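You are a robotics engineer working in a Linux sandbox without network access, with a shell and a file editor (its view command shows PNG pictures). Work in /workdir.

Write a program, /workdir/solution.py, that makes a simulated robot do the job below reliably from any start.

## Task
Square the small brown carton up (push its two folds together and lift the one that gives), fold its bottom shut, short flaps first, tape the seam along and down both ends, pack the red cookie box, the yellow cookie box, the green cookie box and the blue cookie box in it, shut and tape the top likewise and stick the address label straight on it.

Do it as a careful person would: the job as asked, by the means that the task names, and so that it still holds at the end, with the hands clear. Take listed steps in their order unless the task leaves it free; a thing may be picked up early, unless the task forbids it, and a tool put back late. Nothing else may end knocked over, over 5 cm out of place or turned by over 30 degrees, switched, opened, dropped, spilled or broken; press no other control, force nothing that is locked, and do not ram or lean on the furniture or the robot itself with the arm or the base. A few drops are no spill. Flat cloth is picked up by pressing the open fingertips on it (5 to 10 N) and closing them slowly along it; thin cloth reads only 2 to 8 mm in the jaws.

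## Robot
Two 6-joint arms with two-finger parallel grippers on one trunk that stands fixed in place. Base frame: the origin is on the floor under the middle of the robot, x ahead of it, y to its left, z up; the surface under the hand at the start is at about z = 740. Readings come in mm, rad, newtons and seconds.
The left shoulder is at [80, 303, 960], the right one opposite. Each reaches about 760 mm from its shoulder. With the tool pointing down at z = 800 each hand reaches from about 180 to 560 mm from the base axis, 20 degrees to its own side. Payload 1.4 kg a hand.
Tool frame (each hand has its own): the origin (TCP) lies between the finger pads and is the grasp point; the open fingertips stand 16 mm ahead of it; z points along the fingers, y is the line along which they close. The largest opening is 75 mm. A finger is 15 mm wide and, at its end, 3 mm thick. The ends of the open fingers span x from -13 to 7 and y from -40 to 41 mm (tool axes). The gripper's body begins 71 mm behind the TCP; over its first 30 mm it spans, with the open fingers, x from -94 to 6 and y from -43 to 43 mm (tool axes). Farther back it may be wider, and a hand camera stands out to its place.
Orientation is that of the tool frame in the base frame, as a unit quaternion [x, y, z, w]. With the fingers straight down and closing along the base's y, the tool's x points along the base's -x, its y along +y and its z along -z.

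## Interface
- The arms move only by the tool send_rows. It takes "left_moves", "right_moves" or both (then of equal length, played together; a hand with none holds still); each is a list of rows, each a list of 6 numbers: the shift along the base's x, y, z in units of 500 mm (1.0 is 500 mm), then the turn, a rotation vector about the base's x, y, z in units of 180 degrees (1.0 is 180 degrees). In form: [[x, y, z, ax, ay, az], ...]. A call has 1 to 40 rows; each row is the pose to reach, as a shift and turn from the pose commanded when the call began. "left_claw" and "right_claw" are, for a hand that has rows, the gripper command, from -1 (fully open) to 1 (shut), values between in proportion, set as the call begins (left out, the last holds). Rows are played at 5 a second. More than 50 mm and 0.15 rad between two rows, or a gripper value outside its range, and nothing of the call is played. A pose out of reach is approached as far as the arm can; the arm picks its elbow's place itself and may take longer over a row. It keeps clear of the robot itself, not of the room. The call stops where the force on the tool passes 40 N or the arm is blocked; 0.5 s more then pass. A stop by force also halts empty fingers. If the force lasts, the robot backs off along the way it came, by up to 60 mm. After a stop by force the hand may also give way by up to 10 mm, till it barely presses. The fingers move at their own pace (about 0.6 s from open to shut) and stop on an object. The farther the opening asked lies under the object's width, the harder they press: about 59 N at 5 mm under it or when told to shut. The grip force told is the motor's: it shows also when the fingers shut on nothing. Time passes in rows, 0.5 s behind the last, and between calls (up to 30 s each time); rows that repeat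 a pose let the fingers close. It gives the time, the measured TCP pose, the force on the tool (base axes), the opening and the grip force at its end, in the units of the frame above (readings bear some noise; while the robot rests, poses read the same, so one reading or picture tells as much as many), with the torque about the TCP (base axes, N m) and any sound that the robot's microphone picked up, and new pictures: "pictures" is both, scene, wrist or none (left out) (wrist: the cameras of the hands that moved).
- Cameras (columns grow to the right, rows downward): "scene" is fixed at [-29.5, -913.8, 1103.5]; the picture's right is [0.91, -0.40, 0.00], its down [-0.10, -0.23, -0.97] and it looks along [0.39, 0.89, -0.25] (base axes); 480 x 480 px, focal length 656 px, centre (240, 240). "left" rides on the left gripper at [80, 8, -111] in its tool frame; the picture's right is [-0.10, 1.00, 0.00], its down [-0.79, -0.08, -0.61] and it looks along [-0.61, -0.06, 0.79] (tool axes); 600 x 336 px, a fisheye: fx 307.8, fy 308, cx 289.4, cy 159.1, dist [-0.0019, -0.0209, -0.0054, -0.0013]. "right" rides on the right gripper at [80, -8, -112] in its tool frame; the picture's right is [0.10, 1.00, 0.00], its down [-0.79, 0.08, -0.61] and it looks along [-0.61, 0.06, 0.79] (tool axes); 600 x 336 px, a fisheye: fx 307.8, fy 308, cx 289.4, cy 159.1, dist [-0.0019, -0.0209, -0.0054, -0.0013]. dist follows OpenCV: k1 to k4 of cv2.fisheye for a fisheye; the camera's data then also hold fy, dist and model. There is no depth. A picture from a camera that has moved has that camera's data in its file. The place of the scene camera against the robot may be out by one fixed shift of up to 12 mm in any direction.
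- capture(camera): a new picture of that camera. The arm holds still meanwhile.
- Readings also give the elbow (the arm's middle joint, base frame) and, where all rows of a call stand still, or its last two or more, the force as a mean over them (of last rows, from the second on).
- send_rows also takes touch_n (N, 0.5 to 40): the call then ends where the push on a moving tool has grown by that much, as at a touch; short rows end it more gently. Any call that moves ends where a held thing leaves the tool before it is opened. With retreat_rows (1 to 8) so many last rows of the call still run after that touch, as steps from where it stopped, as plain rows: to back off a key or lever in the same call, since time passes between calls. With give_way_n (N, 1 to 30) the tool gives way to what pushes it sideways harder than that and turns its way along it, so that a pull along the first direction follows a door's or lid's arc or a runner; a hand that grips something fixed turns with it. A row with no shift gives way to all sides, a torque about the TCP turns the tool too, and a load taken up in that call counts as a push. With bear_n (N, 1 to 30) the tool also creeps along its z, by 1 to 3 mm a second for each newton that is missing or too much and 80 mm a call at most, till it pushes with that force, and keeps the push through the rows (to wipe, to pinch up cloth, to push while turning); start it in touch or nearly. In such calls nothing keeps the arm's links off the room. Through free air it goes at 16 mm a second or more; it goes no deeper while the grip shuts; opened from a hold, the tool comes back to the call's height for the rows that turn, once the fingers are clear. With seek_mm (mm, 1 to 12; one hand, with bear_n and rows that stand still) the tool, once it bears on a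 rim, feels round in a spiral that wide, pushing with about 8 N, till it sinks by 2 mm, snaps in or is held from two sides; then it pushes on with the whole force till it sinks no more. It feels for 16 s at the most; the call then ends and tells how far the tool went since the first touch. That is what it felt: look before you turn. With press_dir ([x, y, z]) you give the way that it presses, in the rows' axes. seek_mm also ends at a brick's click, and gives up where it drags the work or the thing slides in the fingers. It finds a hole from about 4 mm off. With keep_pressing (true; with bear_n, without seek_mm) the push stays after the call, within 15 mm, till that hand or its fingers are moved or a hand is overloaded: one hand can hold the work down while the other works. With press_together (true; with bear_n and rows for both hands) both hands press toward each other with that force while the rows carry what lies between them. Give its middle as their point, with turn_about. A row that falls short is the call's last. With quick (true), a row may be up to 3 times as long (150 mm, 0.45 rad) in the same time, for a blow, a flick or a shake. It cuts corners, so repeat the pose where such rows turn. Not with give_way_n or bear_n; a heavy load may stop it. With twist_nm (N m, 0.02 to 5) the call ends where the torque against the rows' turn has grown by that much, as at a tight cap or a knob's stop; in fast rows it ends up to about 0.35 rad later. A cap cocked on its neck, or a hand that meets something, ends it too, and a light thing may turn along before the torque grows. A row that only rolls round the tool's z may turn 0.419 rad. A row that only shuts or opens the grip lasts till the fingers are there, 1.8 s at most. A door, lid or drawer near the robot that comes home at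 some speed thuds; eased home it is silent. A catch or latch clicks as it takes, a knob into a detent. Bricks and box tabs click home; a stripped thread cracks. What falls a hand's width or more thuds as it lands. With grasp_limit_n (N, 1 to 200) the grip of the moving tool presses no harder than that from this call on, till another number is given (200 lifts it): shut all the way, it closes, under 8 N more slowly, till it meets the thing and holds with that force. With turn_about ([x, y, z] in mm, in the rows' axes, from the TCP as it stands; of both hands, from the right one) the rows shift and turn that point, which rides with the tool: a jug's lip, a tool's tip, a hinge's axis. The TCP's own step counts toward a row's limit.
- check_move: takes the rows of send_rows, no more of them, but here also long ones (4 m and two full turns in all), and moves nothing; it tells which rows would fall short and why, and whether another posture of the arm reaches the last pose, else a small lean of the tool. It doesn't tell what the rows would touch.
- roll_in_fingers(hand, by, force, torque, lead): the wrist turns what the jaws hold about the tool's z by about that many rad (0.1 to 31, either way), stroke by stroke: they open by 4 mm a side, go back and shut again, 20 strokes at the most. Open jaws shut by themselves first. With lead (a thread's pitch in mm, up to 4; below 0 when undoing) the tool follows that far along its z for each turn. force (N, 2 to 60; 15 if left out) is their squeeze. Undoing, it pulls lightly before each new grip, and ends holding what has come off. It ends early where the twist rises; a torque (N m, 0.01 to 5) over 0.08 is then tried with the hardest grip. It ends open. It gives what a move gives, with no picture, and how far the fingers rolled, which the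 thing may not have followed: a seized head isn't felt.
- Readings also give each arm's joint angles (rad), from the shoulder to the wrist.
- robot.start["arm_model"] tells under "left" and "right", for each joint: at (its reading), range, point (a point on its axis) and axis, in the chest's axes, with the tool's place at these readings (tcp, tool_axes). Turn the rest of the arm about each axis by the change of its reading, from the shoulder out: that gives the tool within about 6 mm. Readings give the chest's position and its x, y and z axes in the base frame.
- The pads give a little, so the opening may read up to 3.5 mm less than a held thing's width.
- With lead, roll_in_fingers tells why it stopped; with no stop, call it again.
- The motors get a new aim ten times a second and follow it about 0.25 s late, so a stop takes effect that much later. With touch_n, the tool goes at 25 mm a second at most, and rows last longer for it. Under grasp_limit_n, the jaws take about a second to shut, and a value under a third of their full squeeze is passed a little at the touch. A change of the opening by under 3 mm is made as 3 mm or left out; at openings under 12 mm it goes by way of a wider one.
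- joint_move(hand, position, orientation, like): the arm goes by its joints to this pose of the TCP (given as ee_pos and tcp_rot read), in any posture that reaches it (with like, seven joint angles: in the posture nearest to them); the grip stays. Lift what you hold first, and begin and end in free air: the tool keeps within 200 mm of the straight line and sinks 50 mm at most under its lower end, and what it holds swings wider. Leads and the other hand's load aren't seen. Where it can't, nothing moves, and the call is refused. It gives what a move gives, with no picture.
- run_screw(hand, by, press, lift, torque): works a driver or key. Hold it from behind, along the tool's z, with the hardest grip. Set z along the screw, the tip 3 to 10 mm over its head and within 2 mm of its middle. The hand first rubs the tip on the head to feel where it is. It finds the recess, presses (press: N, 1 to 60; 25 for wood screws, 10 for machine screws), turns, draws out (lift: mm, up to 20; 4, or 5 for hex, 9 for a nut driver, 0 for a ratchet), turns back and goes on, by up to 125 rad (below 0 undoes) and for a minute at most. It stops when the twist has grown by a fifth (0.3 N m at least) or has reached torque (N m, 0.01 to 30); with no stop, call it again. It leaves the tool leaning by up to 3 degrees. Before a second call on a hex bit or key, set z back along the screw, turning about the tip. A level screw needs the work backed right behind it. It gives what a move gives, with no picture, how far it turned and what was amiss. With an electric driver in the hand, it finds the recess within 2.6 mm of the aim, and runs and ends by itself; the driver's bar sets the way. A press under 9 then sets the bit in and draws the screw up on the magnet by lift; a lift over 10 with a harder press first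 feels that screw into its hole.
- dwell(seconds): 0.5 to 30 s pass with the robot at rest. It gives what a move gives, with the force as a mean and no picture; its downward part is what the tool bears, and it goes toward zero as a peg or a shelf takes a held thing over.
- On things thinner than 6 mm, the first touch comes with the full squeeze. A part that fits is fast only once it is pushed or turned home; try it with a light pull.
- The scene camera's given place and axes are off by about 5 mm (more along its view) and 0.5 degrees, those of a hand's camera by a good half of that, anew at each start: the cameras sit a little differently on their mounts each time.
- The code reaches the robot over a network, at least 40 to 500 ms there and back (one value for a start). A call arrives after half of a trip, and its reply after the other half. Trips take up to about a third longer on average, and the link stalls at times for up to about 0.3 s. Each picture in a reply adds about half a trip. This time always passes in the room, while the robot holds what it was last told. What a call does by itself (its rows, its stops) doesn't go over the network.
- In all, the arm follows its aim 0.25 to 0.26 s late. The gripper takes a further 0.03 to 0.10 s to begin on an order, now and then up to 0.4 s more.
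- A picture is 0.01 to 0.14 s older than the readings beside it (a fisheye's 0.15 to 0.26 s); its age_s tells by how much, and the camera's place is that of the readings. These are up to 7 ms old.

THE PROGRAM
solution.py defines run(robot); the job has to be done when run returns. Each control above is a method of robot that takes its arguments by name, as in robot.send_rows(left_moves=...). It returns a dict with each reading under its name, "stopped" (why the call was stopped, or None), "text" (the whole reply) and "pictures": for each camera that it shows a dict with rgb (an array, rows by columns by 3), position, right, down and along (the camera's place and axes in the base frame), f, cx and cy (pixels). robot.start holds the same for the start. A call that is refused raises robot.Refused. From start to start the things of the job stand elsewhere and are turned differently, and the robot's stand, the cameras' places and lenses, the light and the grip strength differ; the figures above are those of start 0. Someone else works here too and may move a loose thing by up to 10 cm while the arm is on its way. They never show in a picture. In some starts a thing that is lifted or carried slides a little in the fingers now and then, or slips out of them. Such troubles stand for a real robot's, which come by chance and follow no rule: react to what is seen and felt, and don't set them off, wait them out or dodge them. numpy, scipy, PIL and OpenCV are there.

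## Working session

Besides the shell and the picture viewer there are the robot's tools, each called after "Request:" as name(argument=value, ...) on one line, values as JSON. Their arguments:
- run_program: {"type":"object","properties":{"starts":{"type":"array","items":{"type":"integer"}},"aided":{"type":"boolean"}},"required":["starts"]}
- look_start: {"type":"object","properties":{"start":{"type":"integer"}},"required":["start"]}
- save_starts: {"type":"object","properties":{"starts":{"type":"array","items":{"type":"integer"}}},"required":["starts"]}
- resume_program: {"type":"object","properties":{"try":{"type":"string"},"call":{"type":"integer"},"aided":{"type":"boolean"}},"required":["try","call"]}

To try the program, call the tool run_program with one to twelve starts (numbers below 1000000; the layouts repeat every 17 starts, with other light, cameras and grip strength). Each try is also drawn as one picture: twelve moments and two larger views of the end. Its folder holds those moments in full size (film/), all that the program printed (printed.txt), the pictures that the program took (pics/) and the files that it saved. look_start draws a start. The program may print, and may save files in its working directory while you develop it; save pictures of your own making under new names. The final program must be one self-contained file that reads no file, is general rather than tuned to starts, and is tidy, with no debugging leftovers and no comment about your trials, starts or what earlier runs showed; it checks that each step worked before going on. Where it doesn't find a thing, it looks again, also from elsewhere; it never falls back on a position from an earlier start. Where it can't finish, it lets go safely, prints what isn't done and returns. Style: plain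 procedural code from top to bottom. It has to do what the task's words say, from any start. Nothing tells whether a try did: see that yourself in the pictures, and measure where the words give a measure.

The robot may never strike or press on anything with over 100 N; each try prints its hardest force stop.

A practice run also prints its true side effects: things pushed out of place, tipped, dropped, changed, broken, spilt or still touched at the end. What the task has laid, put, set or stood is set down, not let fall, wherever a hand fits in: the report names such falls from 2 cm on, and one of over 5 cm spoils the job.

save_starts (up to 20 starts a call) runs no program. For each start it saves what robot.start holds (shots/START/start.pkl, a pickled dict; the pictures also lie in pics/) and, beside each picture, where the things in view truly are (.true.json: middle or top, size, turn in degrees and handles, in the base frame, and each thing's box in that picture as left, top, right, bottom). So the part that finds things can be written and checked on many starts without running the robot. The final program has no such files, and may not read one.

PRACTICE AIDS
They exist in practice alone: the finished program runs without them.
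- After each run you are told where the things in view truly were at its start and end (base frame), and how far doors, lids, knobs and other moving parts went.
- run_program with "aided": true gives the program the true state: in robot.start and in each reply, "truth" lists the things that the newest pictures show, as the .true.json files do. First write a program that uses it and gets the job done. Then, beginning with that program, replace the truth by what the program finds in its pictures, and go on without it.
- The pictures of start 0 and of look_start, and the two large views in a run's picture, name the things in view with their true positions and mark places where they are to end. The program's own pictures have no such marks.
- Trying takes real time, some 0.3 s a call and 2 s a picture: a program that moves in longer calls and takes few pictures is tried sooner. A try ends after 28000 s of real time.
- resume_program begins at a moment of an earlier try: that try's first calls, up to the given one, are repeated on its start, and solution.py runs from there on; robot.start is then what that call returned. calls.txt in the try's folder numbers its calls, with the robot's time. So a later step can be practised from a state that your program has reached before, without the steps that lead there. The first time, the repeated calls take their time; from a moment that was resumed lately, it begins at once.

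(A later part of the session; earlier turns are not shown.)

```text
truly, at the start (base frame, mm): small brown carton middle [377.0, 119.0, 741.0], turned -64.0 degrees; red cookie box middle [331.0, 358.0, 759.0], turned 132.0 degrees; small brown carton inside top [337.0, 100.0, 818.0], turned -64.0 degrees; yellow cookie box middle [512.0, 396.0, 759.0], turned -14.0 degrees; green cookie box middle [354.0, 485.0, 759.0], turned 62.0 degrees; blue cookie box middle [575.0, 224.0, 759.0], turned 159.0 degrees; address label middle [606.0, -375.0, 815.0], turned -100.0 degrees; small brown carton front bottom flap middle [297.0, 81.0, 741.0], turned to 0.0 degrees (shut 90.0, open 0.0); small brown carton left bottom flap middle [290.0, 105.0, 748.0], turned to 0.0 degrees (shut 90.0, open 0.0); small brown carton back bottom flap middle [362.0, -54.0, 750.0], turned to 0.0 degrees (shut 90.0, open 0.0); small brown carton right bottom flap middle [376.0, -76.0, 744.0], turned to -0.0 degrees (shut 90.0, open 0.0); small brown carton left wall middle [366.0, 141.0, 748.0], turned to 2.0 degrees (shut 90.0, open 0.0); small brown carton back wall middle [442.0, -16.0, 750.0], turned to 178.0 degrees (shut 90.0, open 0.0); small brown carton right wall middle [452.0, -39.0, 744.0], turned to 2.0 degrees (shut 90.0, open 0.0); small brown carton left top flap middle [442.0, 178.0, 748.0], turned to 0.0 degrees (shut 90.0, open 0.0); small brown carton front top flap middle [456.0, 157.0, 741.0], turned to 0.0 degrees (shut 90.0, open 0.0)
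truly, at the end (base frame, mm): small brown carton middle [489.0, -19.0, 791.0], turned -87.0 degrees; small brown carton inside top [413.0, -24.0, 747.0], turned -87.0 degrees; address label middle [382.0, -22.0, 843.0], turned 3.0 degrees; small brown carton right top flap middle [415.0, -90.0, 838.0], turned to 90.0 degrees (shut 90.0, open 0.0); small brown carton left top flap middle [411.0, 38.0, 838.0], turned to 90.0 degrees (shut 90.0, open 0.0); small brown carton back top flap middle [375.0, -31.0, 841.0], turned to 90.3 degrees (shut 90.0, open 0.0); small brown carton right wall middle [419.0, -127.0, 791.0], turned to 88.0 degrees (shut 90.0, open 0.0); red tape gun middle [370.0, -273.0, 769.0], turned 12.0 degrees; small brown carton left wall middle [407.0, 75.0, 791.0], turned to 88.0 degrees (shut 90.0, open 0.0); small brown carton front top flap middle [451.0, -21.0, 841.0], turned to 90.2 degrees (shut 90.0, open 0.0)
truly, parts that move: small brown carton front bottom flap turns from 90 (shut) to 0 (open) degrees: 0 at the start, 0 to 90.3 on the way, 90 at the end; small brown carton left bottom flap turns from 90 (shut) to 0 (open) degrees: 0 at the start, -0.1 to 152.2 on the way, 89.7 at the end; small brown carton back bottom flap turns from 90 (shut) to 0 (open) degrees: 0 at the start, -7.4 to 90.2 on the way, 90 at the end; small brown carton right bottom flap turns from 90 (shut) to 0 (open) degrees: -0 at the start, -0 to 151.8 on the way, 89.7 at the end; small brown carton left wall turns from 90 (shut) to 0 (open) degrees: 2 at the start, 2 to 135 on the way, 88 at the end; small brown carton back wall turns from 90 (shut) to 0 (open) degrees: 178 at the start, 45 to 178 on the way, 92 at the end; small brown carton right wall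 turns from 90 (shut) to 0 (open) degrees: 2 at the start, 2 to 135 on the way, 88 at the end; small brown carton left top flap turns from 90 (shut) to 0 (open) degrees: 0 at the start, 0 to 134.4 on the way, 90 at the end
The carton is packed, taped and labelled.

start 142: the program ran to its end; ended at 1391 s after 589 calls; force stops 0; side effects: none; picture: runs/149_start142/film.png
truly, at the start (base frame, mm): small brown carton middle [434.0, 146.0, 741.0], turned -87.0 degrees; red cookie box middle [251.0, 297.0, 759.0], turned -131.0 degrees; small brown carton inside top [389.0, 144.0, 818.0], turned -87.0 degrees; yellow cookie box middle [368.0, 337.0, 759.0], turned -101.0 degrees; green cookie box middle [305.0, 485.0, 759.0], turned 66.0 degrees; blue cookie box middle [510.0, 350.0, 759.0], turned -75.0 degrees; address label middle [523.0, -371.0, 815.0], turned -87.0 degrees; small brown carton back bottom flap middle [353.0, -8.0, 750.0], turned to 0.0 degrees (shut 90.0, open 0.0); small brown carton front bottom flap middle [346.0, 141.0, 741.0], turned to 0.0 degrees (shut 90.0, open 0.0); small brown carton left bottom flap middle [348.0, 167.0, 748.0], turned to 0.0 degrees (shut 90.0, open 0.0); small brown carton back wall middle [441.0, -4.0, 750.0], turned to 178.0 degrees (shut 90.0, open 0.0); small brown carton left wall middle [432.0, 171.0, 748.0], turned to 2.0 degrees (shut 90.0, open 0.0); small brown carton back top flap middle [529.0, 0.0, 750.0], turned to 0.0 degrees (shut 90.0, open 0.0); red tape gun middle [401.0, -223.0, 769.0], turned 18.0 degrees; small brown carton front top flap middle [521.0, 150.0, 741.0], turned to 0.0 degrees (shut 90.0, open 0.0); small brown carton left top flap middle [517.0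, 175.0, 748.0], turned to 0.0 degrees (shut 90.0, open 0.0)
truly, at the end (base frame, mm): small brown carton middle [486.0, -16.0, 791.0], turned -86.0 degrees; address label middle [380.0, -21.0, 843.0], turned 4.0 degrees; small brown carton right top flap middle [413.0, -87.0, 838.0], turned to 90.0 degrees (shut 90.0, open 0.0); small brown carton back top flap middle [372.0, -28.0, 841.0], turned to 90.3 degrees (shut 90.0, open 0.0); small brown carton right wall middle [417.0, -124.0, 791.0], turned to 88.0 degrees (shut 90.0, open 0.0); small brown carton left top flap middle [407.0, 41.0, 838.0], turned to 90.0 degrees (shut 90.0, open 0.0); red tape gun middle [395.0, -222.0, 769.0], turned 19.0 degrees; small brown carton front top flap middle [448.0, -18.0, 841.0], turned to 89.9 degrees (shut 90.0, open 0.0)
truly, parts that move: small brown carton back bottom flap turns from 90 (shut) to 0 (open) degrees: 0 at the start, -8.2 to 90 on the way, 90 at the end; small brown carton front bottom flap turns from 90 (shut) to 0 (open) degrees: 0 at the start, 0 to 90.3 on the way, 90 at the end; small brown carton left bottom flap turns from 90 (shut) to 0 (open) degrees: 0 at the start, -0.3 to 151.3 on the way, 89.7 at the end; small brown carton back wall turns from 90 (shut) to 0 (open) degrees: 178 at the start, 45 to 178 on the way, 92 at the end; small brown carton left wall turns from 90 (shut) to 0 (open) degrees: 2 at the start, 2 to 135 on the way, 88 at the end; small brown carton back top flap turns from 90 (shut) to 0 (open) degrees: 0 at the start, -1 to 90.3 on the way, 90.3 at the end; small brown carton front top flap turns from 90 (shut) to 0 (open) degrees: 0 at the start, -5.4 to 89.9 on the way, 89.9 at the end; small brown carton left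 top flap turns from 90 (shut) to 0 (open) degrees: 0 at the start, 0 to 134.4 on the way, 90 at the end
The carton is packed, taped and labelled.

start 143: the program ran to its end; ended at 1087 s after 536 calls; force stops 0; side effects: none; picture: runs/149_start143/film.png
truly, at the start (base frame, mm): small brown carton middle [285.0, 96.0, 741.0], turned -95.0 degrees; red cookie box middle [230.0, 405.0, 759.0], turned -48.0 degrees; small brown carton inside top [241.0, 100.0, 818.0], turned -95.0 degrees; yellow cookie box middle [247.0, 292.0, 759.0], turned -172.0 degrees; green cookie box middle [467.0, 402.0, 759.0], turned 163.0 degrees; blue cookie box middle [483.0, 228.0, 759.0], turned 123.0 degrees; address label middle [501.0, -419.0, 815.0], turned -78.0 degrees; small brown carton back wall middle [272.0, -54.0, 750.0], turned to 178.0 degrees (shut 90.0, open 0.0); small brown carton left wall middle [287.0, 121.0, 748.0], turned to 2.0 degrees (shut 90.0, open 0.0); small brown carton back bottom flap middle [184.0, -46.0, 750.0], turned to 0.0 degrees (shut 90.0, open 0.0); small brown carton right wall middle [270.0, -79.0, 744.0], turned to 2.0 degrees (shut 90.0, open 0.0); small brown carton back top flap middle [359.0, -61.0, 750.0], turned to 0.0 degrees (shut 90.0, open 0.0); small brown carton front bottom flap middle [197.0, 103.0, 741.0], turned to 0.0 degrees (shut 90.0, open 0.0); small brown carton left bottom flap middle [203.0, 128.0, 748.0], turned to 0.0 degrees (shut 90.0, open 0.0); small brown carton front top flap middle [373.0, 88.0, 741.0], turned to 0.0 degrees (shut 90.0, open 0.0); small brown carton left top flap middle [371.0, 113.0, 748.0], turned to 0.0 degrees (shut 90.0, open 0.0)
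truly, at the end (base frame, mm): small brown carton middle [482.0, -17.0, 791.0], turned -85.0 degrees; address label middle [372.0, -23.0, 843.0], turned 5.0 degrees; small brown carton right top flap middle [410.0, -89.0, 838.0], turned to 90.0 degrees (shut 90.0, open 0.0); small brown carton left top flap middle [401.0, 38.0, 838.0], turned to 90.0 degrees (shut 90.0, open 0.0); small brown carton back top flap middle [367.0, -32.0, 841.0], turned to 90.3 degrees (shut 90.0, open 0.0); red tape gun middle [349.0, -253.0, 769.0], turned 14.0 degrees; small brown carton right wall middle [414.0, -127.0, 791.0], turned to 88.1 degrees (shut 90.0, open 0.0); small brown carton left wall middle [397.0, 75.0, 791.0], turned to 88.1 degrees (shut 90.0, open 0.0); small brown carton front top flap middle [444.0, -20.0, 841.0], turned to 89.9 degrees (shut 90.0, open 0.0)
truly, parts that move: small brown carton back wall turns from 90 (shut) to 0 (open) degrees: 178 at the start, 45 to 178 on the way, 91.9 at the end; small brown carton left wall turns from 90 (shut) to 0 (open) degrees: 2 at the start, 2 to 135 on the way, 88.1 at the end; small brown carton back bottom flap turns from 90 (shut) to 0 (open) degrees: 0 at the start, -7.5 to 90.3 on the way, 90 at the end; small brown carton right wall turns from 90 (shut) to 0 (open) degrees: 2 at the start, 2 to 135 on the way, 88.1 at the end; small brown carton back top flap turns from 90 (shut) to 0 (open) degrees: 0 at the start, -0.7 to 90.3 on the way, 90.3 at the end; small brown carton front bottom flap turns from 90 (shut) to 0 (open) degrees: 0 at the start, 0 to 90.3 on the way, 90 at the end; small brown carton left bottom flap turns from 90 (shut) to 0 (open) degrees: 0 at the start, -0.6 to 151.7 on the way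, 89.7 at the end; small brown carton front top flap turns from 90 (shut) to 0 (open) degrees: 0 at the start, -5.6 to 89.9 on the way, 89.9 at the end
The carton is packed, taped and labelled.
```

```bash
cd /workdir && cat /tmp/sim149.txt | tail -30; cat m/k_label.py; tail -60 runs/149_start133/calls.txt | cut -c1-220
```

```text
14.16 ok n377 24s | leave_flap r J6=0; peel_label* r wall=-33; peel_label r wall=-31; peel_label r wall=-17
14.17 ok n369 25s | roll_tape l J4=0
14.18 ok n369 25s | 
14.19 ok n376 29s | 
14.20 ok n376 27s | travel_both* r gun=1; turn_over r gun=0
14.21 ok n377 24s | 
14.22 ok n376 28s | turn_over r gun=1
14.23 ok n385 24s | 
14.24 ok n386 31s | leave_flap r J6=0
14.25 ok n376 26s | 
15.16 ok n376 23s | 
15.17 ok n374 24s | travel_both* r gun=0; turn_over r gun=0
15.18 ok n374 23s | travel_both* r gun=0; turn_over r gun=0
15.19 ok n366 25s | travel_both* r gun=0; turn_over r gun=0
15.20 ok n382 23s | travel_both* r gun=0; turn_over r gun=0
15.21 ok n374 25s | travel_both* r gun=0; turn_over r gun=0
15.22 ok n383 24s | roll_tape l J4=-3; travel_both* r gun=0; turn_over r gun=0
15.23 ok n374 22s | travel_both* r gun=0; turn_over r gun=0
15.24 ok n375 23s | travel_both* r gun=0; turn_over r gun=0
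15.25 ok n374 23s | travel_both* r gun=1; turn_over r gun=0
16.16 ok n380 26s | turn_over r gun=-4; turn_over r gun=-6
16.17 ok n396 20s | 
16.18 ok n377 25s | travel_both* r gun=0; turn_over r gun=1; turn_over r gun=-4; turn_over r gun=-6
16.19 ok n388 24s | turn_over r gun=-1; turn_over r gun=-3
16.20 ok n377 23s | turn_over r gun=-4; turn_over r gun=-6
16.21 ok n406 25s | travel_both* r gun=0; turn_over r gun=0
16.22 ok n377 23s | turn_over r gun=-1; turn_over r gun=-3
16.23 ok n377 20s | turn_over r gun=-1; turn_over r gun=-3
16.24 ok n376 20s | travel_both* r gun=0; turn_over r gun=1
16.25 ok n389 22s | turn_over r gun=1; peel_label r gun=1
# ---------------------------------------------------------------- the label

def label_pose(hand, point, yaw, slope, seat=(0, 0, 0)):
    """Pose that pinches the label's free end at this point; the label runs on toward the yaw and slopes down.

    seat is how the label is shifted and turned in the fingers.
    """
    R = rz(yaw) @ ry(slope)
    return tip(point - R @ vec(*seat[:2], 0), R @ rz(-seat[2]) @ axes(X, -SIDE[hand] * Y))


def peel_label():
    """Pinch the label's free end and peel it off the feeder; gives the hand that did."""
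    def pose(hand):
        return label_pose(hand, spot(PLACE['label'], -42, 0, 75), PLACE['label'][2], 40)

    for _ in range(4):
        place = sight('label', PLACE['label'][2] + np.arange(-60, 61, 4))
        hand = max(HANDS, key=lambda hand: slack(hand, pose(hand)))
        make_way(OTHER[hand])
        travel(hand, above(behind(pose(hand), 40), 30), jaw=44, hold=1)
        if confirm('label', [look(hand)], place):
            go(hand, behind(pose(hand), 30), pose(hand), step=15, hold=2)
            grip(hand, 16)
            grip(hand, 0)
            go(hand, above(pose(hand), 75), step=8)
            go(hand, above(pose(hand), 130))
            ARM[hand]['load'] = np.array([(x, -12 * SIDE[hand], z, 25) for x in (-20, 20) for z in (55, 95)])
            log('peeled', truth('label'))  #D
            return hand
    raise RuntimeError('the label could not be taken')


def lay_label(hand):
    """Touch the label's hanging end down on the carton, lower the rest and draw the fingers out; False if it is not held."""
    def pose(rise, slope, up=0, back=0):
        place, arm = PLACE['carton'], 97 * heading(rise)
        point = spot(place, SIDE[hand] * (59 - arm[0] - back), -27, CARTON['rim'] + 3 + arm[1] + up)
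        return label_pose(hand, point, place[2] + 90 - 90 * SIDE[hand], slope, seat)

    def hanging(x):
        p, R = behind(where(hand), -16)
        R = R @ axes(X, -SIDE[hand] * Y).T @ rz(x[2]) @ ry(x[3])
        return [(p + R @ vec(42 + x[0], x[1], 0), R, vec(57, 38, .1))]

    seat = vec(0, 0, 0, 11)
    sight_carton(OTHER[hand])
    make_way(OTHER[hand])
    travel(hand, pose(51, 40, 30, -50), hold=1)
    drop_load(hand)
    SOLID['hanging'] = hanging(seat)
    views = look_from(OTHER[hand], hanging(seat)[0][0], vec(0, -110 * SIDE[hand], 220), 40)
    del SOLID['hanging']
    make_way(OTHER[hand])
    if views:
        seat, share = fit(views, 'grey', hanging, seat, vec(4, 4, 5, 2), lambda x: [])
        log('hangs', seat, share, truth('label'), tcarton())  #D
        if share < .25:
            return False
    go(hand, pose(51, 40, 20), *[pose(*point) for point in ((51, 40), (40, 38), (25, 35), (12, 32), (4, 30))], step=6, hold=2)
    go(hand, pose(4, 30, 7, -4), jaw=16, hold=2)
    go(hand, pose(4, 30, 7, 36), step=4)
    go(hand, pose(4, 30, 60, 50))
    log('laid', truth('label'), tcarton())  #D
    return True


def press_label(hand):
    """Press the label down spot by spot."""
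    place = PLACE['carton']
    poses = []
    for along in range(-48, 49, 24):
        pose = tip(spot(place, along * -SIDE[hand], -31, CARTON['rim'] + 4), ori(place[2] + 90 - 90 * SIDE[hand], 20))
        poses += [above(pose, 20), pose] + [leaning(hand, pose, 6)] * 3 + [above(pose, 20)] * 2
    travel(hand, poses[0], jaw=44)
    go(hand, *poses, step=12)
    place = sight_carton(hand)
    label, share = fit([NOW['view']], 'grey', blocks(((0, -31, CARTON['rim'] + 3), (114, 76, .2))), place, vec(10, 10, 6), blocks())
    log('pressed', label - place, share, truth('label'), tcarton())  #D
    make_way(hand)
    if share < .25 or abs(label[2] - place[2]) > 10:
        raise RuntimeError('the label does not lie straight on the carton')


def stick_label():
    for _ in range(3):
        with suppress(Slipped):
            hand = peel_label()
            if lay_label(hand):
                return press_label(hand)
        for hand in HANDS:
            grip(hand, 75)
            drop_load(hand)
    raise RuntimeError('the label did not come along')


576 1341.8 s capture
577 1344.7 s send_rows
578 1345.1 s capture
579 1350.7 s send_rows
580 1359.1 s send_rows
581 1362.0 s send_rows
582 1364.0 s send_rows
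583 1365.4 s send_rows
584 1366.5 s send_rows
585 1369.3 s send_rows
586 1369.8 s capture
587 1371.3 s send_rows
588 1373.4 s send_rows
589 1373.9 s capture
590 1376.8 s send_rows
591 1378.8 s send_rows
592 1380.7 s send_rows
593 1383.7 s send_rows
594 1385.1 s send_rows
595 1389.6 s send_rows
596 1390.1 s capture
597 1392.8 s send_rows
598 1393.3 s capture
599 1399.3 s send_rows
600 1402.9 s send_rows
601 1407.4 s send_rows
602 1407.9 s capture
603 1412.4 s send_rows
604 1414.2 s send_rows
605 1416.4 s send_rows
606 1417.6 s send_rows
607 1421.3 s send_rows
608 1421.7 s capture
609 1426.5 s send_rows
610 1427.0 s capture
611 1431.9 s send_rows
612 1432.4 s capture
613 1438.7 s send_rows
614 1444.0 s send_rows
615 1444.5 s capture
616 1447.6 s send_rows
617 1448.0 s capture
618 1451.0 s send_rows
619 1451.5 s capture
620 1454.4 s send_rows
621 1454.9 s capture
622 1460.2 s send_rows
623 1463.9 s send_rows
624 1464.4 s capture
625 1469.1 s send_rows
626 1469.6 s capture
627 1474.3 s send_rows
628 1474.8 s capture
629 1477.6 s send_rows
630 1478.1 s capture
631 1479.7 s send_rows
632 1502.1 s send_rows
633 1503.5 s send_rows
634 1505.3 s send_rows
635 1506.6 s send_rows
```

View /workdir/runs/149_start133/film.png

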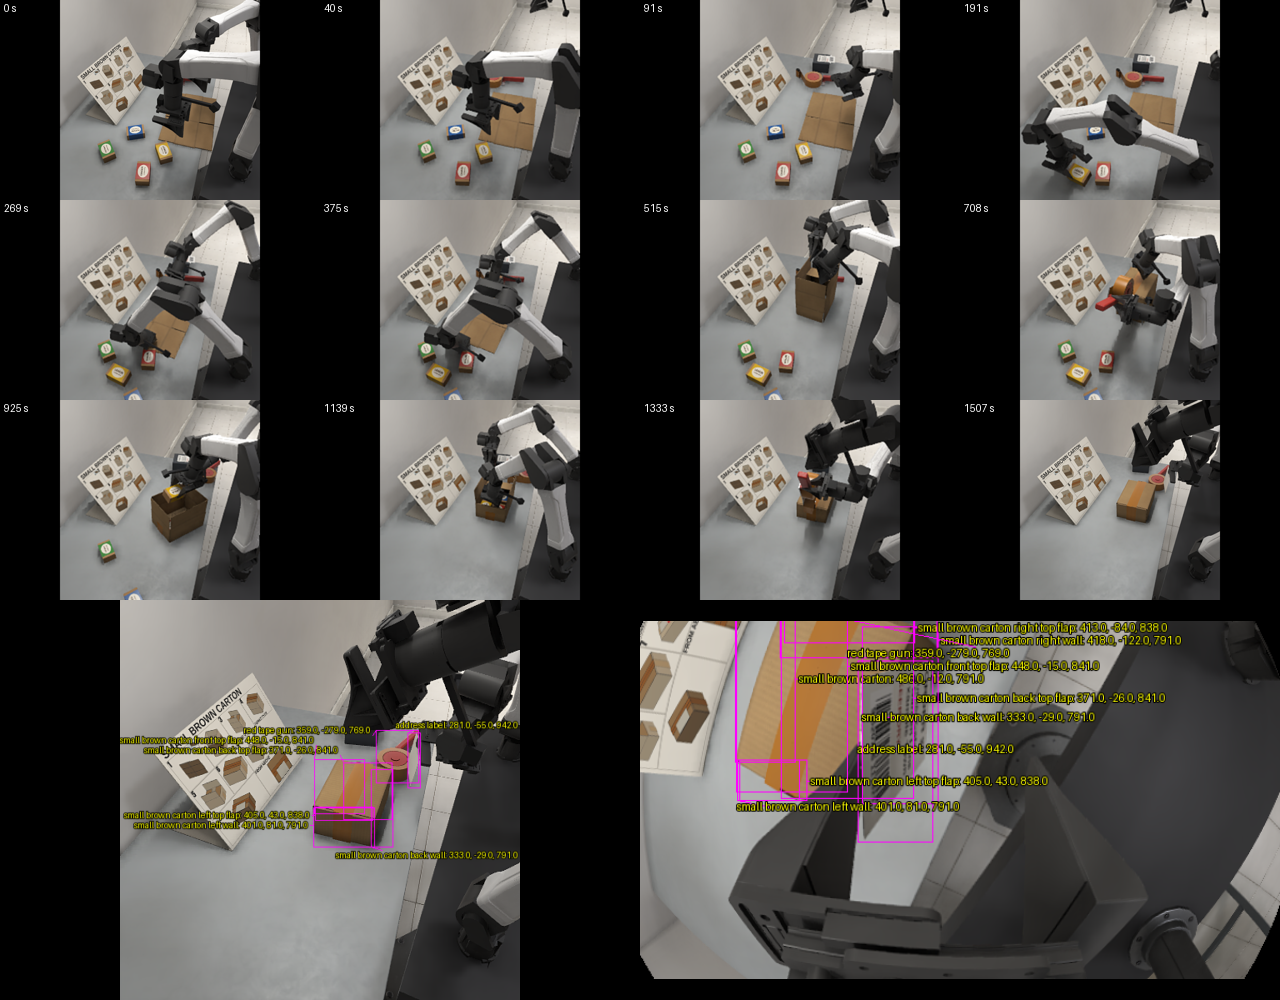

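```bash
cd /workdir && ls runs/149_start133/pics | grep png | tail -24; cat dev/off.py | head -60; cat m/c_eye.py
```

```text
616_right.png
618_right.png
620_right.png
622_right.png
624_right.png
630_right.png
632_left.png
634_left.png
642_right.png
645_right.png
652_left.png
654_left.png
659_left.png
665_right.png
667_right.png
669_right.png
672_left.png
674_left.png
676_left.png
678_left.png
681_right.png
683_right.png
685_right.png
688_right.png
# offline use: exec(open('/workdir/dev/off.py').read())
import glob,pickle,time,sys,os
for _f in sorted(glob.glob('/workdir/m/*.py')): exec(compile(open(_f).read(),_f,'exec'))
np.set_printoptions(precision=1, suppress=True, linewidth=190)
exec(compile(open('/workdir/dev/dev.py').read().replace('RESUME_DATA','None').replace('OPTIONS','{}'),'dev.py','exec'))
DEV['off']=True
class _R: pass
def setup(s=0):
    r=_R(); r.start=pickle.load(open(f'/workdir/shots/{s}/start.pkl','rb')); begin(r)
setup()
def mont(ims,c=2,s=1,out='/workdir/view/a.png'):
    ims=[cv2.resize(np.ascontiguousarray(i if i.ndim==3 else np.dstack([np.clip(i*255,0,255)]*3)).astype(np.uint8),None,fx=s,fy=s,interpolation=cv2.INTER_AREA) for i in ims]
    ims+=[ims[0]*0]*(-len(ims)%c)
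    cv2.imwrite(out,np.vstack([np.hstack(ims[i:i+c]) for i in range(0,len(ims),c)])[...,::-1])
def dq(h,pose): return np.degrees(joints(h,pose)).round()
def load(t,lo=0,hi=1e9,step=None,call=None):
    saved,raw,st=pickle.load(open(glob.glob(f'/workdir/runs/{t}/state.pkl')[-1],'rb'))
    if step is not None: st=pickle.loads(saved[step])
    if call is not None: st=pickle.loads(zlib.decompress(saved[-1-call]))
    DEV['T']=st.get('T',{})
    for k,v in STORES().items(): v.clear(); v.update(st.get(k,{}))
    if 'carton' in PLACE: set_carton()
    out=[]
    for n,h,p,now,T in raw:
        if lo<=n<=hi:
            NOW.update(now); v=develop(h,dict(p,rgb=cv2.imdecode(p['rgb'],1))); v.update(n=n,T=T); out.append(v); DEV['T']=T
    return out
class Dry:
    "a robot that does exactly what it is told"
    def send_rows(self,**a):
        r={k:v for k,v in NOW.items() if k.startswith(('left_','right_','t'))}; r.update(stopped=None,text='')
        for h in HANDS:
            if h+'_moves' in a:
                p,R,_=ARM[h]['sent']; row=np.array(a[h+'_moves'][-1]); p=p+row[:3]*500; R=rotation(row[3:]*np.pi)@R
                r[h+'_ee_pos']=p; r[h+'_tcp_rot']=Rotation.from_matrix(R).as_quat()
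                if h in DEV['lastpose']: r[h+'_joint angles']=np.insert(joints(h,DEV['lastpose'][h]),2,0)
            if h+'_claw' in a: r[h+'_opening']=max((1-a[h+'_claw'])*37.5,DEV.get('held',2))
        o=[]
        for h,L in DEV['track'].items():
            q=np.array([joints(h,p) for p in L]); w=r[h+'_opening']; names=list(SOLID)+['arm']
            g={k:round(float(clearance(h,q,w,[x for x in names if x!=k]).min())) for k in names}
            if len(DEV['track'])==2: g['arm']=round(min(float(ball_gap(*[np.concatenate(body(k,joints(k,DEV['track'][k][i]),r[k+'_opening'])) for k in HANDS]))-25 for i in range(len(L))))
            m=np.degrees(np.minimum(q-LOW,HIGH-q).min(0)); g={k:v for k,v in g.items() if v<DEV.get('thr',15) and k not in DEV.get('mute',())}
            if m.min()<DEV.get('sthr',12) or g: o.append('%s J%d:%.0f %s'%(h[0],m.argmin()+1,m.min(),' '.join('%s=%d'%x for x in g.items())))
        DEV['track']={}
        if o:
            f=[f for f in traceback.extract_stack() if '/m/' in f.filename and 'b_arm' not in f.filename]
            print('  ',f and '%s:%d'%(f[-1].name,f[-1].lineno),' | '.join(o))
        return r
def dry(**k):
    global watch
    ROBOT['link']=Dry(); DEV.update(dry=True,track={},lastpose={},**k)
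    def watch(h,pose): DEV['track'].setdefault(h,[]).append(pose); DEV['lastpose'][h]=pose
    for h in HANDS: NOW[h+'_joint angles']=np.insert(joints(h,aim(h)),2,0)
def scene(s,leaf=(680,50,0)):
    sys.path.insert(0,'/workdir/tools'); from lay import layout
    setup(); T=layout(s)
    for c in COOKIES: t=T[c+' cookie box']; put(c,(*t['centre'][:2],t['yaw']))
    t=T.get('red tape gun',dict(centre=(400,-270),yaw=8)); put('gun',(*t['centre'][:2],t['yaw'])); GUN['home']=PLACE['gun']
    t=T['address label']; put('label',(*t['centre'][:2],t['yaw']+90)); put('leaflet',leaf)
# ---------------------------------------------------------------- seeing

# Hue, half its range and least saturation, in the plane of log(red / green) and log(green / blue).
TINTS = {'brown': (62, 35, .2), 'red': (0, 32, .33), 'yellow': (85, 16, .48), 'green': (135, 37, .24),
         'blue': (225, 40, .22)}


def ramp(x):
    return np.clip(.5 + x, 0, 1).astype(np.float32)


def project(view, points):
    """Pixels of points given in the camera's axes; far outside the picture for those it cannot see."""
    r = np.hypot(points[..., 0], points[..., 1]) + 1e-9
    angle = np.arctan2(r, points[..., 2])
    bent = np.where(angle < 1.3, angle * np.polyval(np.r_[view['dist'][::-1], 1], angle ** 2), 9) / r
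    return points[..., :2] * bent[..., None] * (view['f'], view['fy']) + (view['cx'] - .5, view['cy'] - .5)


def eye(view):
    """True pose of the camera that took a view."""
    p, R = pose_at(view['hand'], view['q'])
    mount = ARM[view['hand']]['mount']
    return p + R @ (view['seat'][0] + mount[:3]), R @ rotation(mount[3:]) @ view['seat'][1]


def pixels(view, points):
    p, R = eye(view)
    return project(view, (points - p) @ R)


def rays(view, at):
    """Directions in which these pixels look."""
    flat = (at + .5 - (view['cx'], view['cy'])) / (view['f'], view['fy'])
    flat = cv2.fisheye.undistortPoints(flat[None], np.eye(3), vec(*view['dist']))[0]
    return np.c_[flat, np.ones(len(flat))] @ eye(view)[1].T


def sample(plane, at):
    return map_coordinates(plane, [at[..., 1], at[..., 0]], order=1)


def develop(hand, picture):
    """A view: the picture as hue, saturation and light, with a mask of where the robot does not hide the scene."""
    q = read_joints(hand)
    p, R = frames(hand, q)[-1]
    seat = (picture['position'] - p) @ R, R.T @ axes(vec(*picture['along']), vec(*picture['right']))
    view = dict(picture, hand=hand, q=q, seat=seat)
    rgb = cv2.GaussianBlur(picture['rgb'].astype(np.float32), (0, 0), .7)
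    hidden = (cv2.blur(rgb.max(2), (5, 5)) < 14).astype(np.uint8)
    plate = np.array([(x, y, z) for x in (-75, 7) for y in (-43, 43) for z in (-70, -88)])
    for corners in (finger_points(opening(hand), 1), finger_points(opening(hand), -1), plate):
        lines = np.linspace(corners[:, None], corners[None], 5).reshape(-1, 3)
        at = project(view, (lines - seat[0]) @ seat[1])
        cv2.fillConvexPoly(hidden, cv2.convexHull(at.astype(np.int32)), 1)
    p, R = eye(view)
    for ball in np.concatenate(body(OTHER[hand], read_joints(OTHER[hand])) + (carried(where(hand), ARM[hand]['load']),)):
        centre = (ball[:3] - p) @ R
        cv2.circle(hidden, project(view, centre).astype(int).tolist(), int(view['f'] * (ball[3] + 6) / length(centre)), 1, -1)
    view['open'] = 1 - cv2.dilate(hidden, np.ones((15, 15), np.uint8)).astype(np.float32)
    tint = -np.diff(np.log(rgb + 4), axis=2)
    dull = (length(tint) < .35) & (view['open'] > 0)
    light = np.log(rgb.mean(2) + 4)
    cast, level = (.7 * np.median(tint[dull], 0), np.percentile(light[dull], 60)) if dull.sum() > 3000 else (0, 4.8)
    return dict(view, hue=yaw_of((tint - cast).T).T, saturation=length(tint - cast), light=light - level)


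def colour_share(view, colour):
    """How much each pixel has this colour, from 0 to 1."""
    if colour == 'grey':
        return ramp((.22 - view['saturation']) / .2)
    if colour == 'pale':
        return ramp((view['light'] + .2) / .5)
    middle, width, least = TINTS[colour]
    return ramp((width - np.abs(wrap(view['hue'] - middle))) / 6) * ramp((view['saturation'] - least) / .2)


def look(hand):
    NOW['view'] = develop(hand, ask('capture', camera=hand)['pictures'][hand])
    return NOW['view']


def viewpoints(hand, target, wish, spread, room=30):
    """Joint angles, well clear of everything, that put the camera near the point wish with the target in sight."""
    dice = np.random.default_rng(0)
    found = []
    for at in wish + dice.normal(0, spread, (500, 3)) * dice.uniform(.2, 1, (500, 1)):
        ray = ry(-dice.uniform(18, 27)) @ rx(dice.uniform(-18, 18))
        R = axes(target - at, dice.normal(size=3)) @ ray.T
        q = joints(hand, (at - R @ vec(80, 0, -112), R))
        if np.minimum(q - LOW, HIGH - q).min() > .1:
            found.append(np.r_[q, length(at - wish)])
    found = np.array(found).reshape(-1, 7)
    found = found[clearance(hand, found[:, :6], 75) > room]
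    return found[:, :6], found[:, 6]


def look_from(hand, target, offset, spread=60, earlier=()):
    """Views of the target from about this offset, crosswise to the earlier ones: one, or none if the arm cannot get there."""
    qs, miss = viewpoints(hand, target, target + offset, spread)
    alike = sum(np.abs(pose_at(hand, qs)[1][..., 1] @ eye(view)[1][:, 0]) for view in earlier)
    cost = miss + 25 * length(qs - read_joints(hand)) + 160 * alike
    for q in qs[np.argsort(cost)[:3]]:
        if route(hand, joints(hand, aim(hand)), q, 75, 12):
            travel(hand, pose_at(hand, q), jaw=None if ARM[hand]['holds'] else 75, hold=1)
            return [look(hand)]
    return []


def first_hit(origin, points, boxes):
    """For the rays from origin through the points: the first box met (-1 for none), and how far along (1 = the point)."""
    reach = np.full((len(boxes) + 1, len(points)), 1e9)
    for k, (centre, R, half) in enumerate(boxes):
        start, step = (origin - centre) @ R, (points - origin) @ R + 1e-9
        a, b = (-half - start) / step, (half - start) / step
        near, far = np.minimum(a, b).max(1), np.maximum(a, b).min(1)
        reach[k + 1] = np.where((near < far) & (near > 0), near, np.inf)
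    return reach.argmin(0) - 1, reach.min(0)


def edge_marks(boxes):
    """Points every 7 mm along the edges of boxes: box number, place in the box and the edge's axis."""
    marks = []
    for k, (_, _, half) in enumerate(boxes):
        for axis in np.flatnonzero(half > 8):
            for s in np.linspace(-1, 1, int(half[axis] / 3.5) + 2)[1:-1]:
                marks += [(k, *np.roll((s, a, b), axis), axis) for a in (-1, 1) for b in (-1, 1)]
    return np.array(marks)


def mark_points(boxes, marks):
    centre, R, half = (np.array(part)[marks[:, 0].astype(int)] for part in zip(*boxes))
    along = R[np.arange(len(R)), :, marks[:, 4].astype(int)]
    return centre + np.einsum('nij,nj->ni', R, marks[:, 1:4] * half), along


def find_outline(view, colour, boxes, others, marks, search):
    """Pair the marks on the boxes' outline with the nearby edge of that colour in the view.

    Gives the marks that found an edge, its pixels, its normals, and how many marks were in sight.
    """
    p, _ = eye(view)
    points, along = mark_points(boxes, marks)
    aside = unit(np.cross(along, points - p)) * .4
    hits = [first_hit(p, points + s * aside, boxes + others)[0] for s in (1, -1)]
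    plus, minus = [(hit >= 0) & (hit < len(boxes)) for hit in hits]
    at = pixels(view, points)
    keep = (plus != minus) & (sample(view['open'], at) > .99)
    marks, points, along, aside, at = (v[keep] for v in (marks, points, along, aside * np.where(plus, -1, 1)[:, None], at))
    normal = unit(pixels(view, points + along) - at) @ [[0, 1], [-1, 0]]
    normal *= np.sign(((pixels(view, points + aside) - at) * normal).sum(1))[:, None]
    steps = np.arange(-search - 3, search + 3.1, .5)
    line = at[:, None] + normal[:, None] * steps[:, None]
    share, seen = sample(colour_share(view, colour), line), sample(view['open'], line) > .99
    drop = (share[:, :-12] + share[:, 3:-9] - share[:, 9:-3] - share[:, 12:]) / 2 * seen[:, :-12] * seen[:, 12:]
    steps = steps[6:-6]
    best = (drop * (1 - .3 * np.abs(steps) / search)).argmax(1)
    peak = drop[np.arange(len(drop)), best]
    weight = np.maximum(drop - .6 * peak[:, None], 0) * (np.abs(steps - steps[best, None]) < 3) + 1e-9
    edge = at + normal * (weight @ steps / weight.sum(1))[:, None]
    good = peak > .5
    return marks[good], edge[good], normal[good], len(good)


def fit(views, colour, shape, start, spread, cover, searches=(22, 12, 6, 4)):
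    """Fit the numbers x of shape(x), a list of boxes, to the outline of a colour in the views.

    cover(x) lists the boxes that may hide them. Gives x and the share of the outline in sight
    that was found where it should be.
    """
    x = start = vec(*start)
    marks = edge_marks(shape(x))
    for search in searches:
        boxes = shape(x)
        found = [find_outline(view, colour, boxes, cover(x), marks, search) for view in views]

        def misses(x):
            boxes = shape(x)
            return np.concatenate([((pixels(view, mark_points(boxes, m)[0]) - edge) * normal).sum(1)
                                   for view, (m, edge, normal, _) in zip(views, found)])

        def cost(x):
            miss = misses(x)
            return np.r_[miss / (1 + (6 * miss / search) ** 2) ** .35, 4 * (x - start) / spread]

        x = least_squares(cost, x, x_scale=spread, max_nfev=6).x
    show_fit(views, shape(x), found)  #D
    return x, (np.abs(misses(x)) < search / 2).sum() / max(sum(f[3] for f in found), 20)


def locate(views, pattern, centre, radius, yaws):
    """Best place for a pattern, and its score from -1 to 1.

    Each part of the pattern is (colour, height, weight, along, across, length, width): a patch that has
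    the colour or, with a negative weight, lacks it.
    """
    cell = 4
    half = int(max(np.hypot(abs(u) + a / 2, abs(n) + b / 2) for *_, u, n, a, b in pattern) / cell) + 2
    steps = np.arange(-radius // cell - half, radius // cell + half + 1) * cell
    grid = np.stack(np.meshgrid(centre[0] + steps, centre[1] + steps, [TABLE], indexing='ij'), -1)[:, :, 0]
    sums = {part[:2]: 0 for part in pattern}
    for view in views:
        ray = eye(view)[0] - grid
        nearness = (300 ** 2 * ray[..., 2] / length(ray) ** 3).astype(np.float32) ** 2
        at = {height: pixels(view, grid + Z * height).astype(np.float32) for height in {part[1] for part in pattern}}
        for colour, height in sums:
            share, seen = (cv2.remap(plane, at[height], None, cv2.INTER_LINEAR) for plane in (colour_share(view, colour), view['open']))
            sums[colour, height] += np.array([(2 * share - 1) * seen, seen]) * nearness
    votes = {key: total / (weight + .003) for key, (total, weight) in sums.items()}
    best = (None, -2)
    for yaw in yaws:
        kernels = {key: np.zeros((2 * half + 1,) * 2, np.float32) for key in votes}
        for colour, height, weight, u, n, a, b in pattern:
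            patch = np.stack(np.mgrid[u - a / 2 + 1:u + a / 2:2, n - b / 2 + 1:n + b / 2:2], -1).reshape(-1, 2)
            index = np.round(patch @ rz(yaw)[:2, :2].T / cell).astype(int) + half
            np.add.at(kernels[colour, height], tuple(index.T), weight / len(patch))
        score = sum(cv2.matchTemplate(votes[key], kernels[key], cv2.TM_CCORR) for key in votes)
        i, j = np.unravel_index(score.argmax(), score.shape)
        if score[i, j] > best[1]:
            best = vec(*grid[i + half, j + half, :2], yaw), score[i, j]
    return best[0], best[1] / sum(abs(part[2]) for part in pattern)
```

```bash
cd /workdir && python3 -c "
import cv2,numpy as np
n=['645_right','652_left','654_left','659_left','665_right','667_right']
ims=[cv2.imread(f'runs/149_start133/pics/{x}.png') for x in n]
cv2.imwrite('view/a.png',np.vstack([np.hstack(ims[i:i+2]) for i in (0,2,4)]))"
```

```text
(no output)
```

View /workdir/view/a.png

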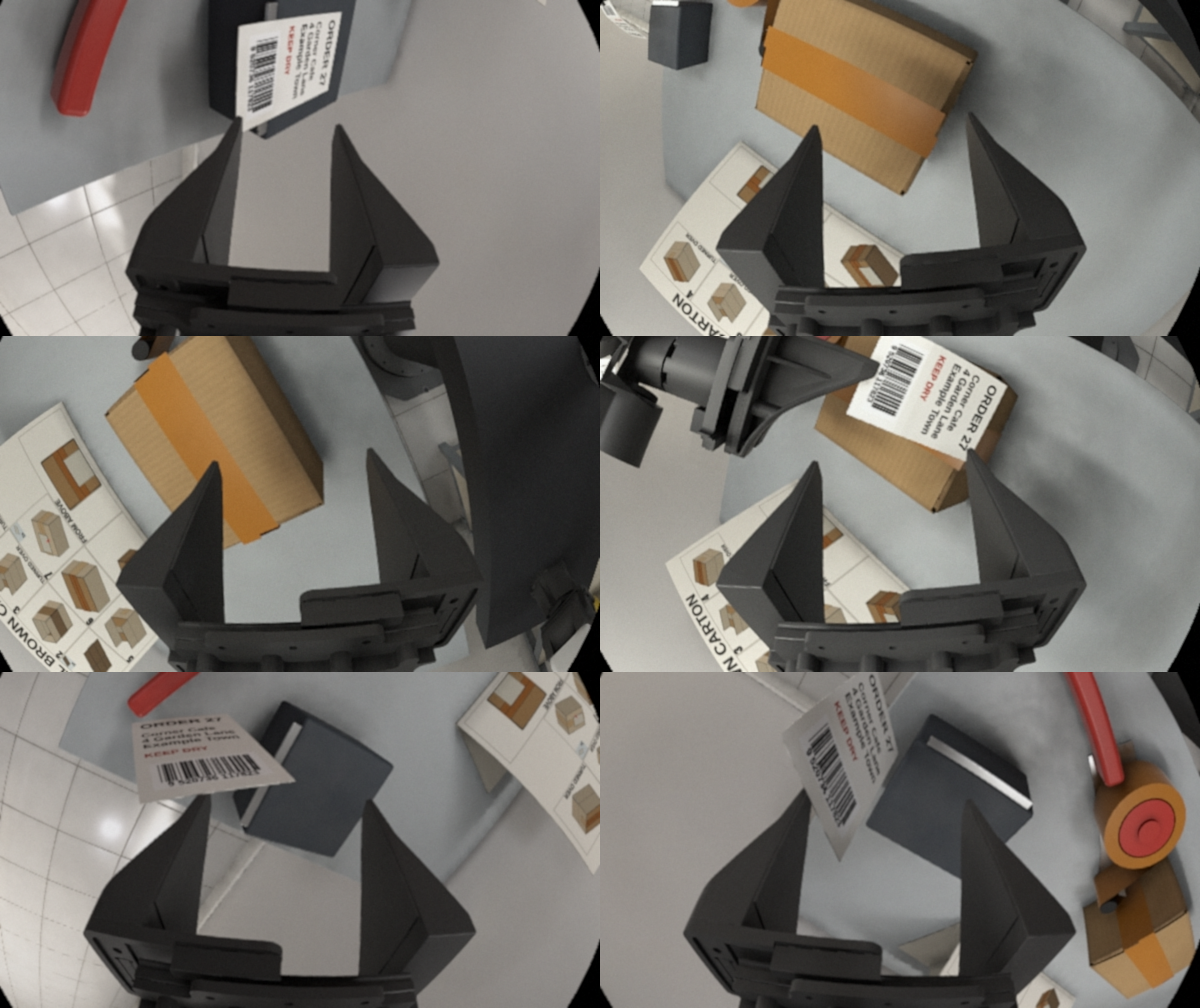

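```bash
cd /workdir && ls -d runs/*start116 runs/*start82 runs/*start65 runs/149_*; ls runs/149_start133; grep -n "def sight\b" -A32 m/d_find.py; grep -n "def confirm" -A25 m/d_find.py; grep -n "label" m/d_find.py m/a_geo.py m/b_arm.py m/e_pose.py
```

```text
runs/140_start65
runs/142_start82
runs/143_start82
runs/144_start82
runs/147_start116
runs/149_start130
runs/149_start131
runs/149_start132
runs/149_start133
runs/149_start134
runs/149_start136
runs/149_start137
runs/149_start139
runs/149_start140
runs/149_start141
runs/149_start142
runs/149_start143
calls.txt
film
film.png
pics
printed.txt
solution.py
171:def sight(name, yaws=range(0, 360, 5), hands=HANDS):
172-    """Look at a thing again with a free hand: from near by, from elsewhere and at last all over the table."""
173-    hands = [hand for hand in hands if not ARM[hand]['holds']]
174-    kinds = cookie_kinds(name) if name in COOKIES else [KINDS[name]]
175-    for lost in (False, True):
176-        place = locate(table_views(hands), kinds[0]['pattern'], (400, 50), 640, yaws)[0] if lost else PLACE[name]
177-        target = spot(place, up=kinds[0].get('top', 0) * .6)
178-        if any(find(name, kinds, views, target, 150, yaws) for views in near_views(target, hands, kinds[0].get('views', 1))):
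179-            return PLACE[name]
180-    raise RuntimeError(f'the {name} was not found')
181-
182-
183-def survey():
184-    """Look the table over, calibrate both arms on the flat carton and note where everything lies."""
185-    SOLID['unknown'] = [block((0, 0, 0), (0, 0, 45), (3000, 3000, 90))]
186-    SOLID['unknown'] += [leaflet((*heading(yaw)[:2] * 620, yaw))[0] for yaw in (-20, 15, 50)]
187-    views = []
188-    for hand in reversed(HANDS):
189-        make_way(OTHER[hand])
190-        views += sweep(hand)
191-    for radius in (320, 640):
192-        place, score = locate(views, KINDS['flat']['pattern'], (400, 100), radius, range(0, 180, 4))
193-        if score > .3:
194-            break
195-        views += table_views(HANDS)
196-    else:
197-        raise RuntimeError('the flat carton was not found')
198-    middle = spot(place)
199-    for hand in HANDS:
200-        qs = np.concatenate([viewpoints(hand, middle, middle + heading(yaw) * 150 + Z * 290, 70)[0] for yaw in range(0, 360, 72)])
201-        chosen = [read_joints(hand)]
202-        for _ in range(9):
203-            chosen.append(qs[length((qs[:, None] - chosen) * (1, 1, 1, 1, 1, .5)).min(1).argmax()])
89:def confirm(name, views, place, sure=SURE):
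90-    """Note where a thing is, if it shows in the views at about this place."""
91-    place, share = fitted(name, KINDS[name], views, place)
92-    if share > sure:
93-        put(name, place)
94-    return share > sure
95-
96-
97-def find(name, kinds, views, centre, radius, yaws):
98-    """Note where a thing is and which of these kinds it looks like; False if it does not show."""
99-    best = 0
100-    for kind in kinds:
101-        place, score = locate(views, kind['pattern'], centre, radius, yaws)
102-        if score < .45 - .25 * (name == 'carton') or len(kinds) > 1: log('score', name, place, score)  #D
103-        if score > kind.get('least', .2):
104-            place, share = fitted(name, kind, views, place)
105-            if share > SURE and share + score > best:
106-                best, KINDS[name] = share + score, kind
107-                put(name, place)
108-    return best > 0
109-
110-
111-def calibrate(views, place):
112-    """Find the joint offsets and camera mounts with which all views agree on the flat carton."""
113-    def shape(x):
114-        for hand, part in zip(HANDS, x[3:].reshape(2, -1)):
m/d_find.py:56:    'label': dict(pattern=[('pale', 75, 3, 0, 0, 112, 74), ('pale', 75, -1, 71, 0, 22, 110)]
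m/d_find.py:213:    for name in ('leaflet', 'gun', 'label') + COOKIES:
m/d_find.py:215:        yaws = PLACE['leaflet'][2] + np.arange(-85, 86, 5) if name == 'label' else range(0, 360, 5)
m/a_geo.py:1:"""Erects, tapes, fills, shuts and labels a small carton with two arms.
```

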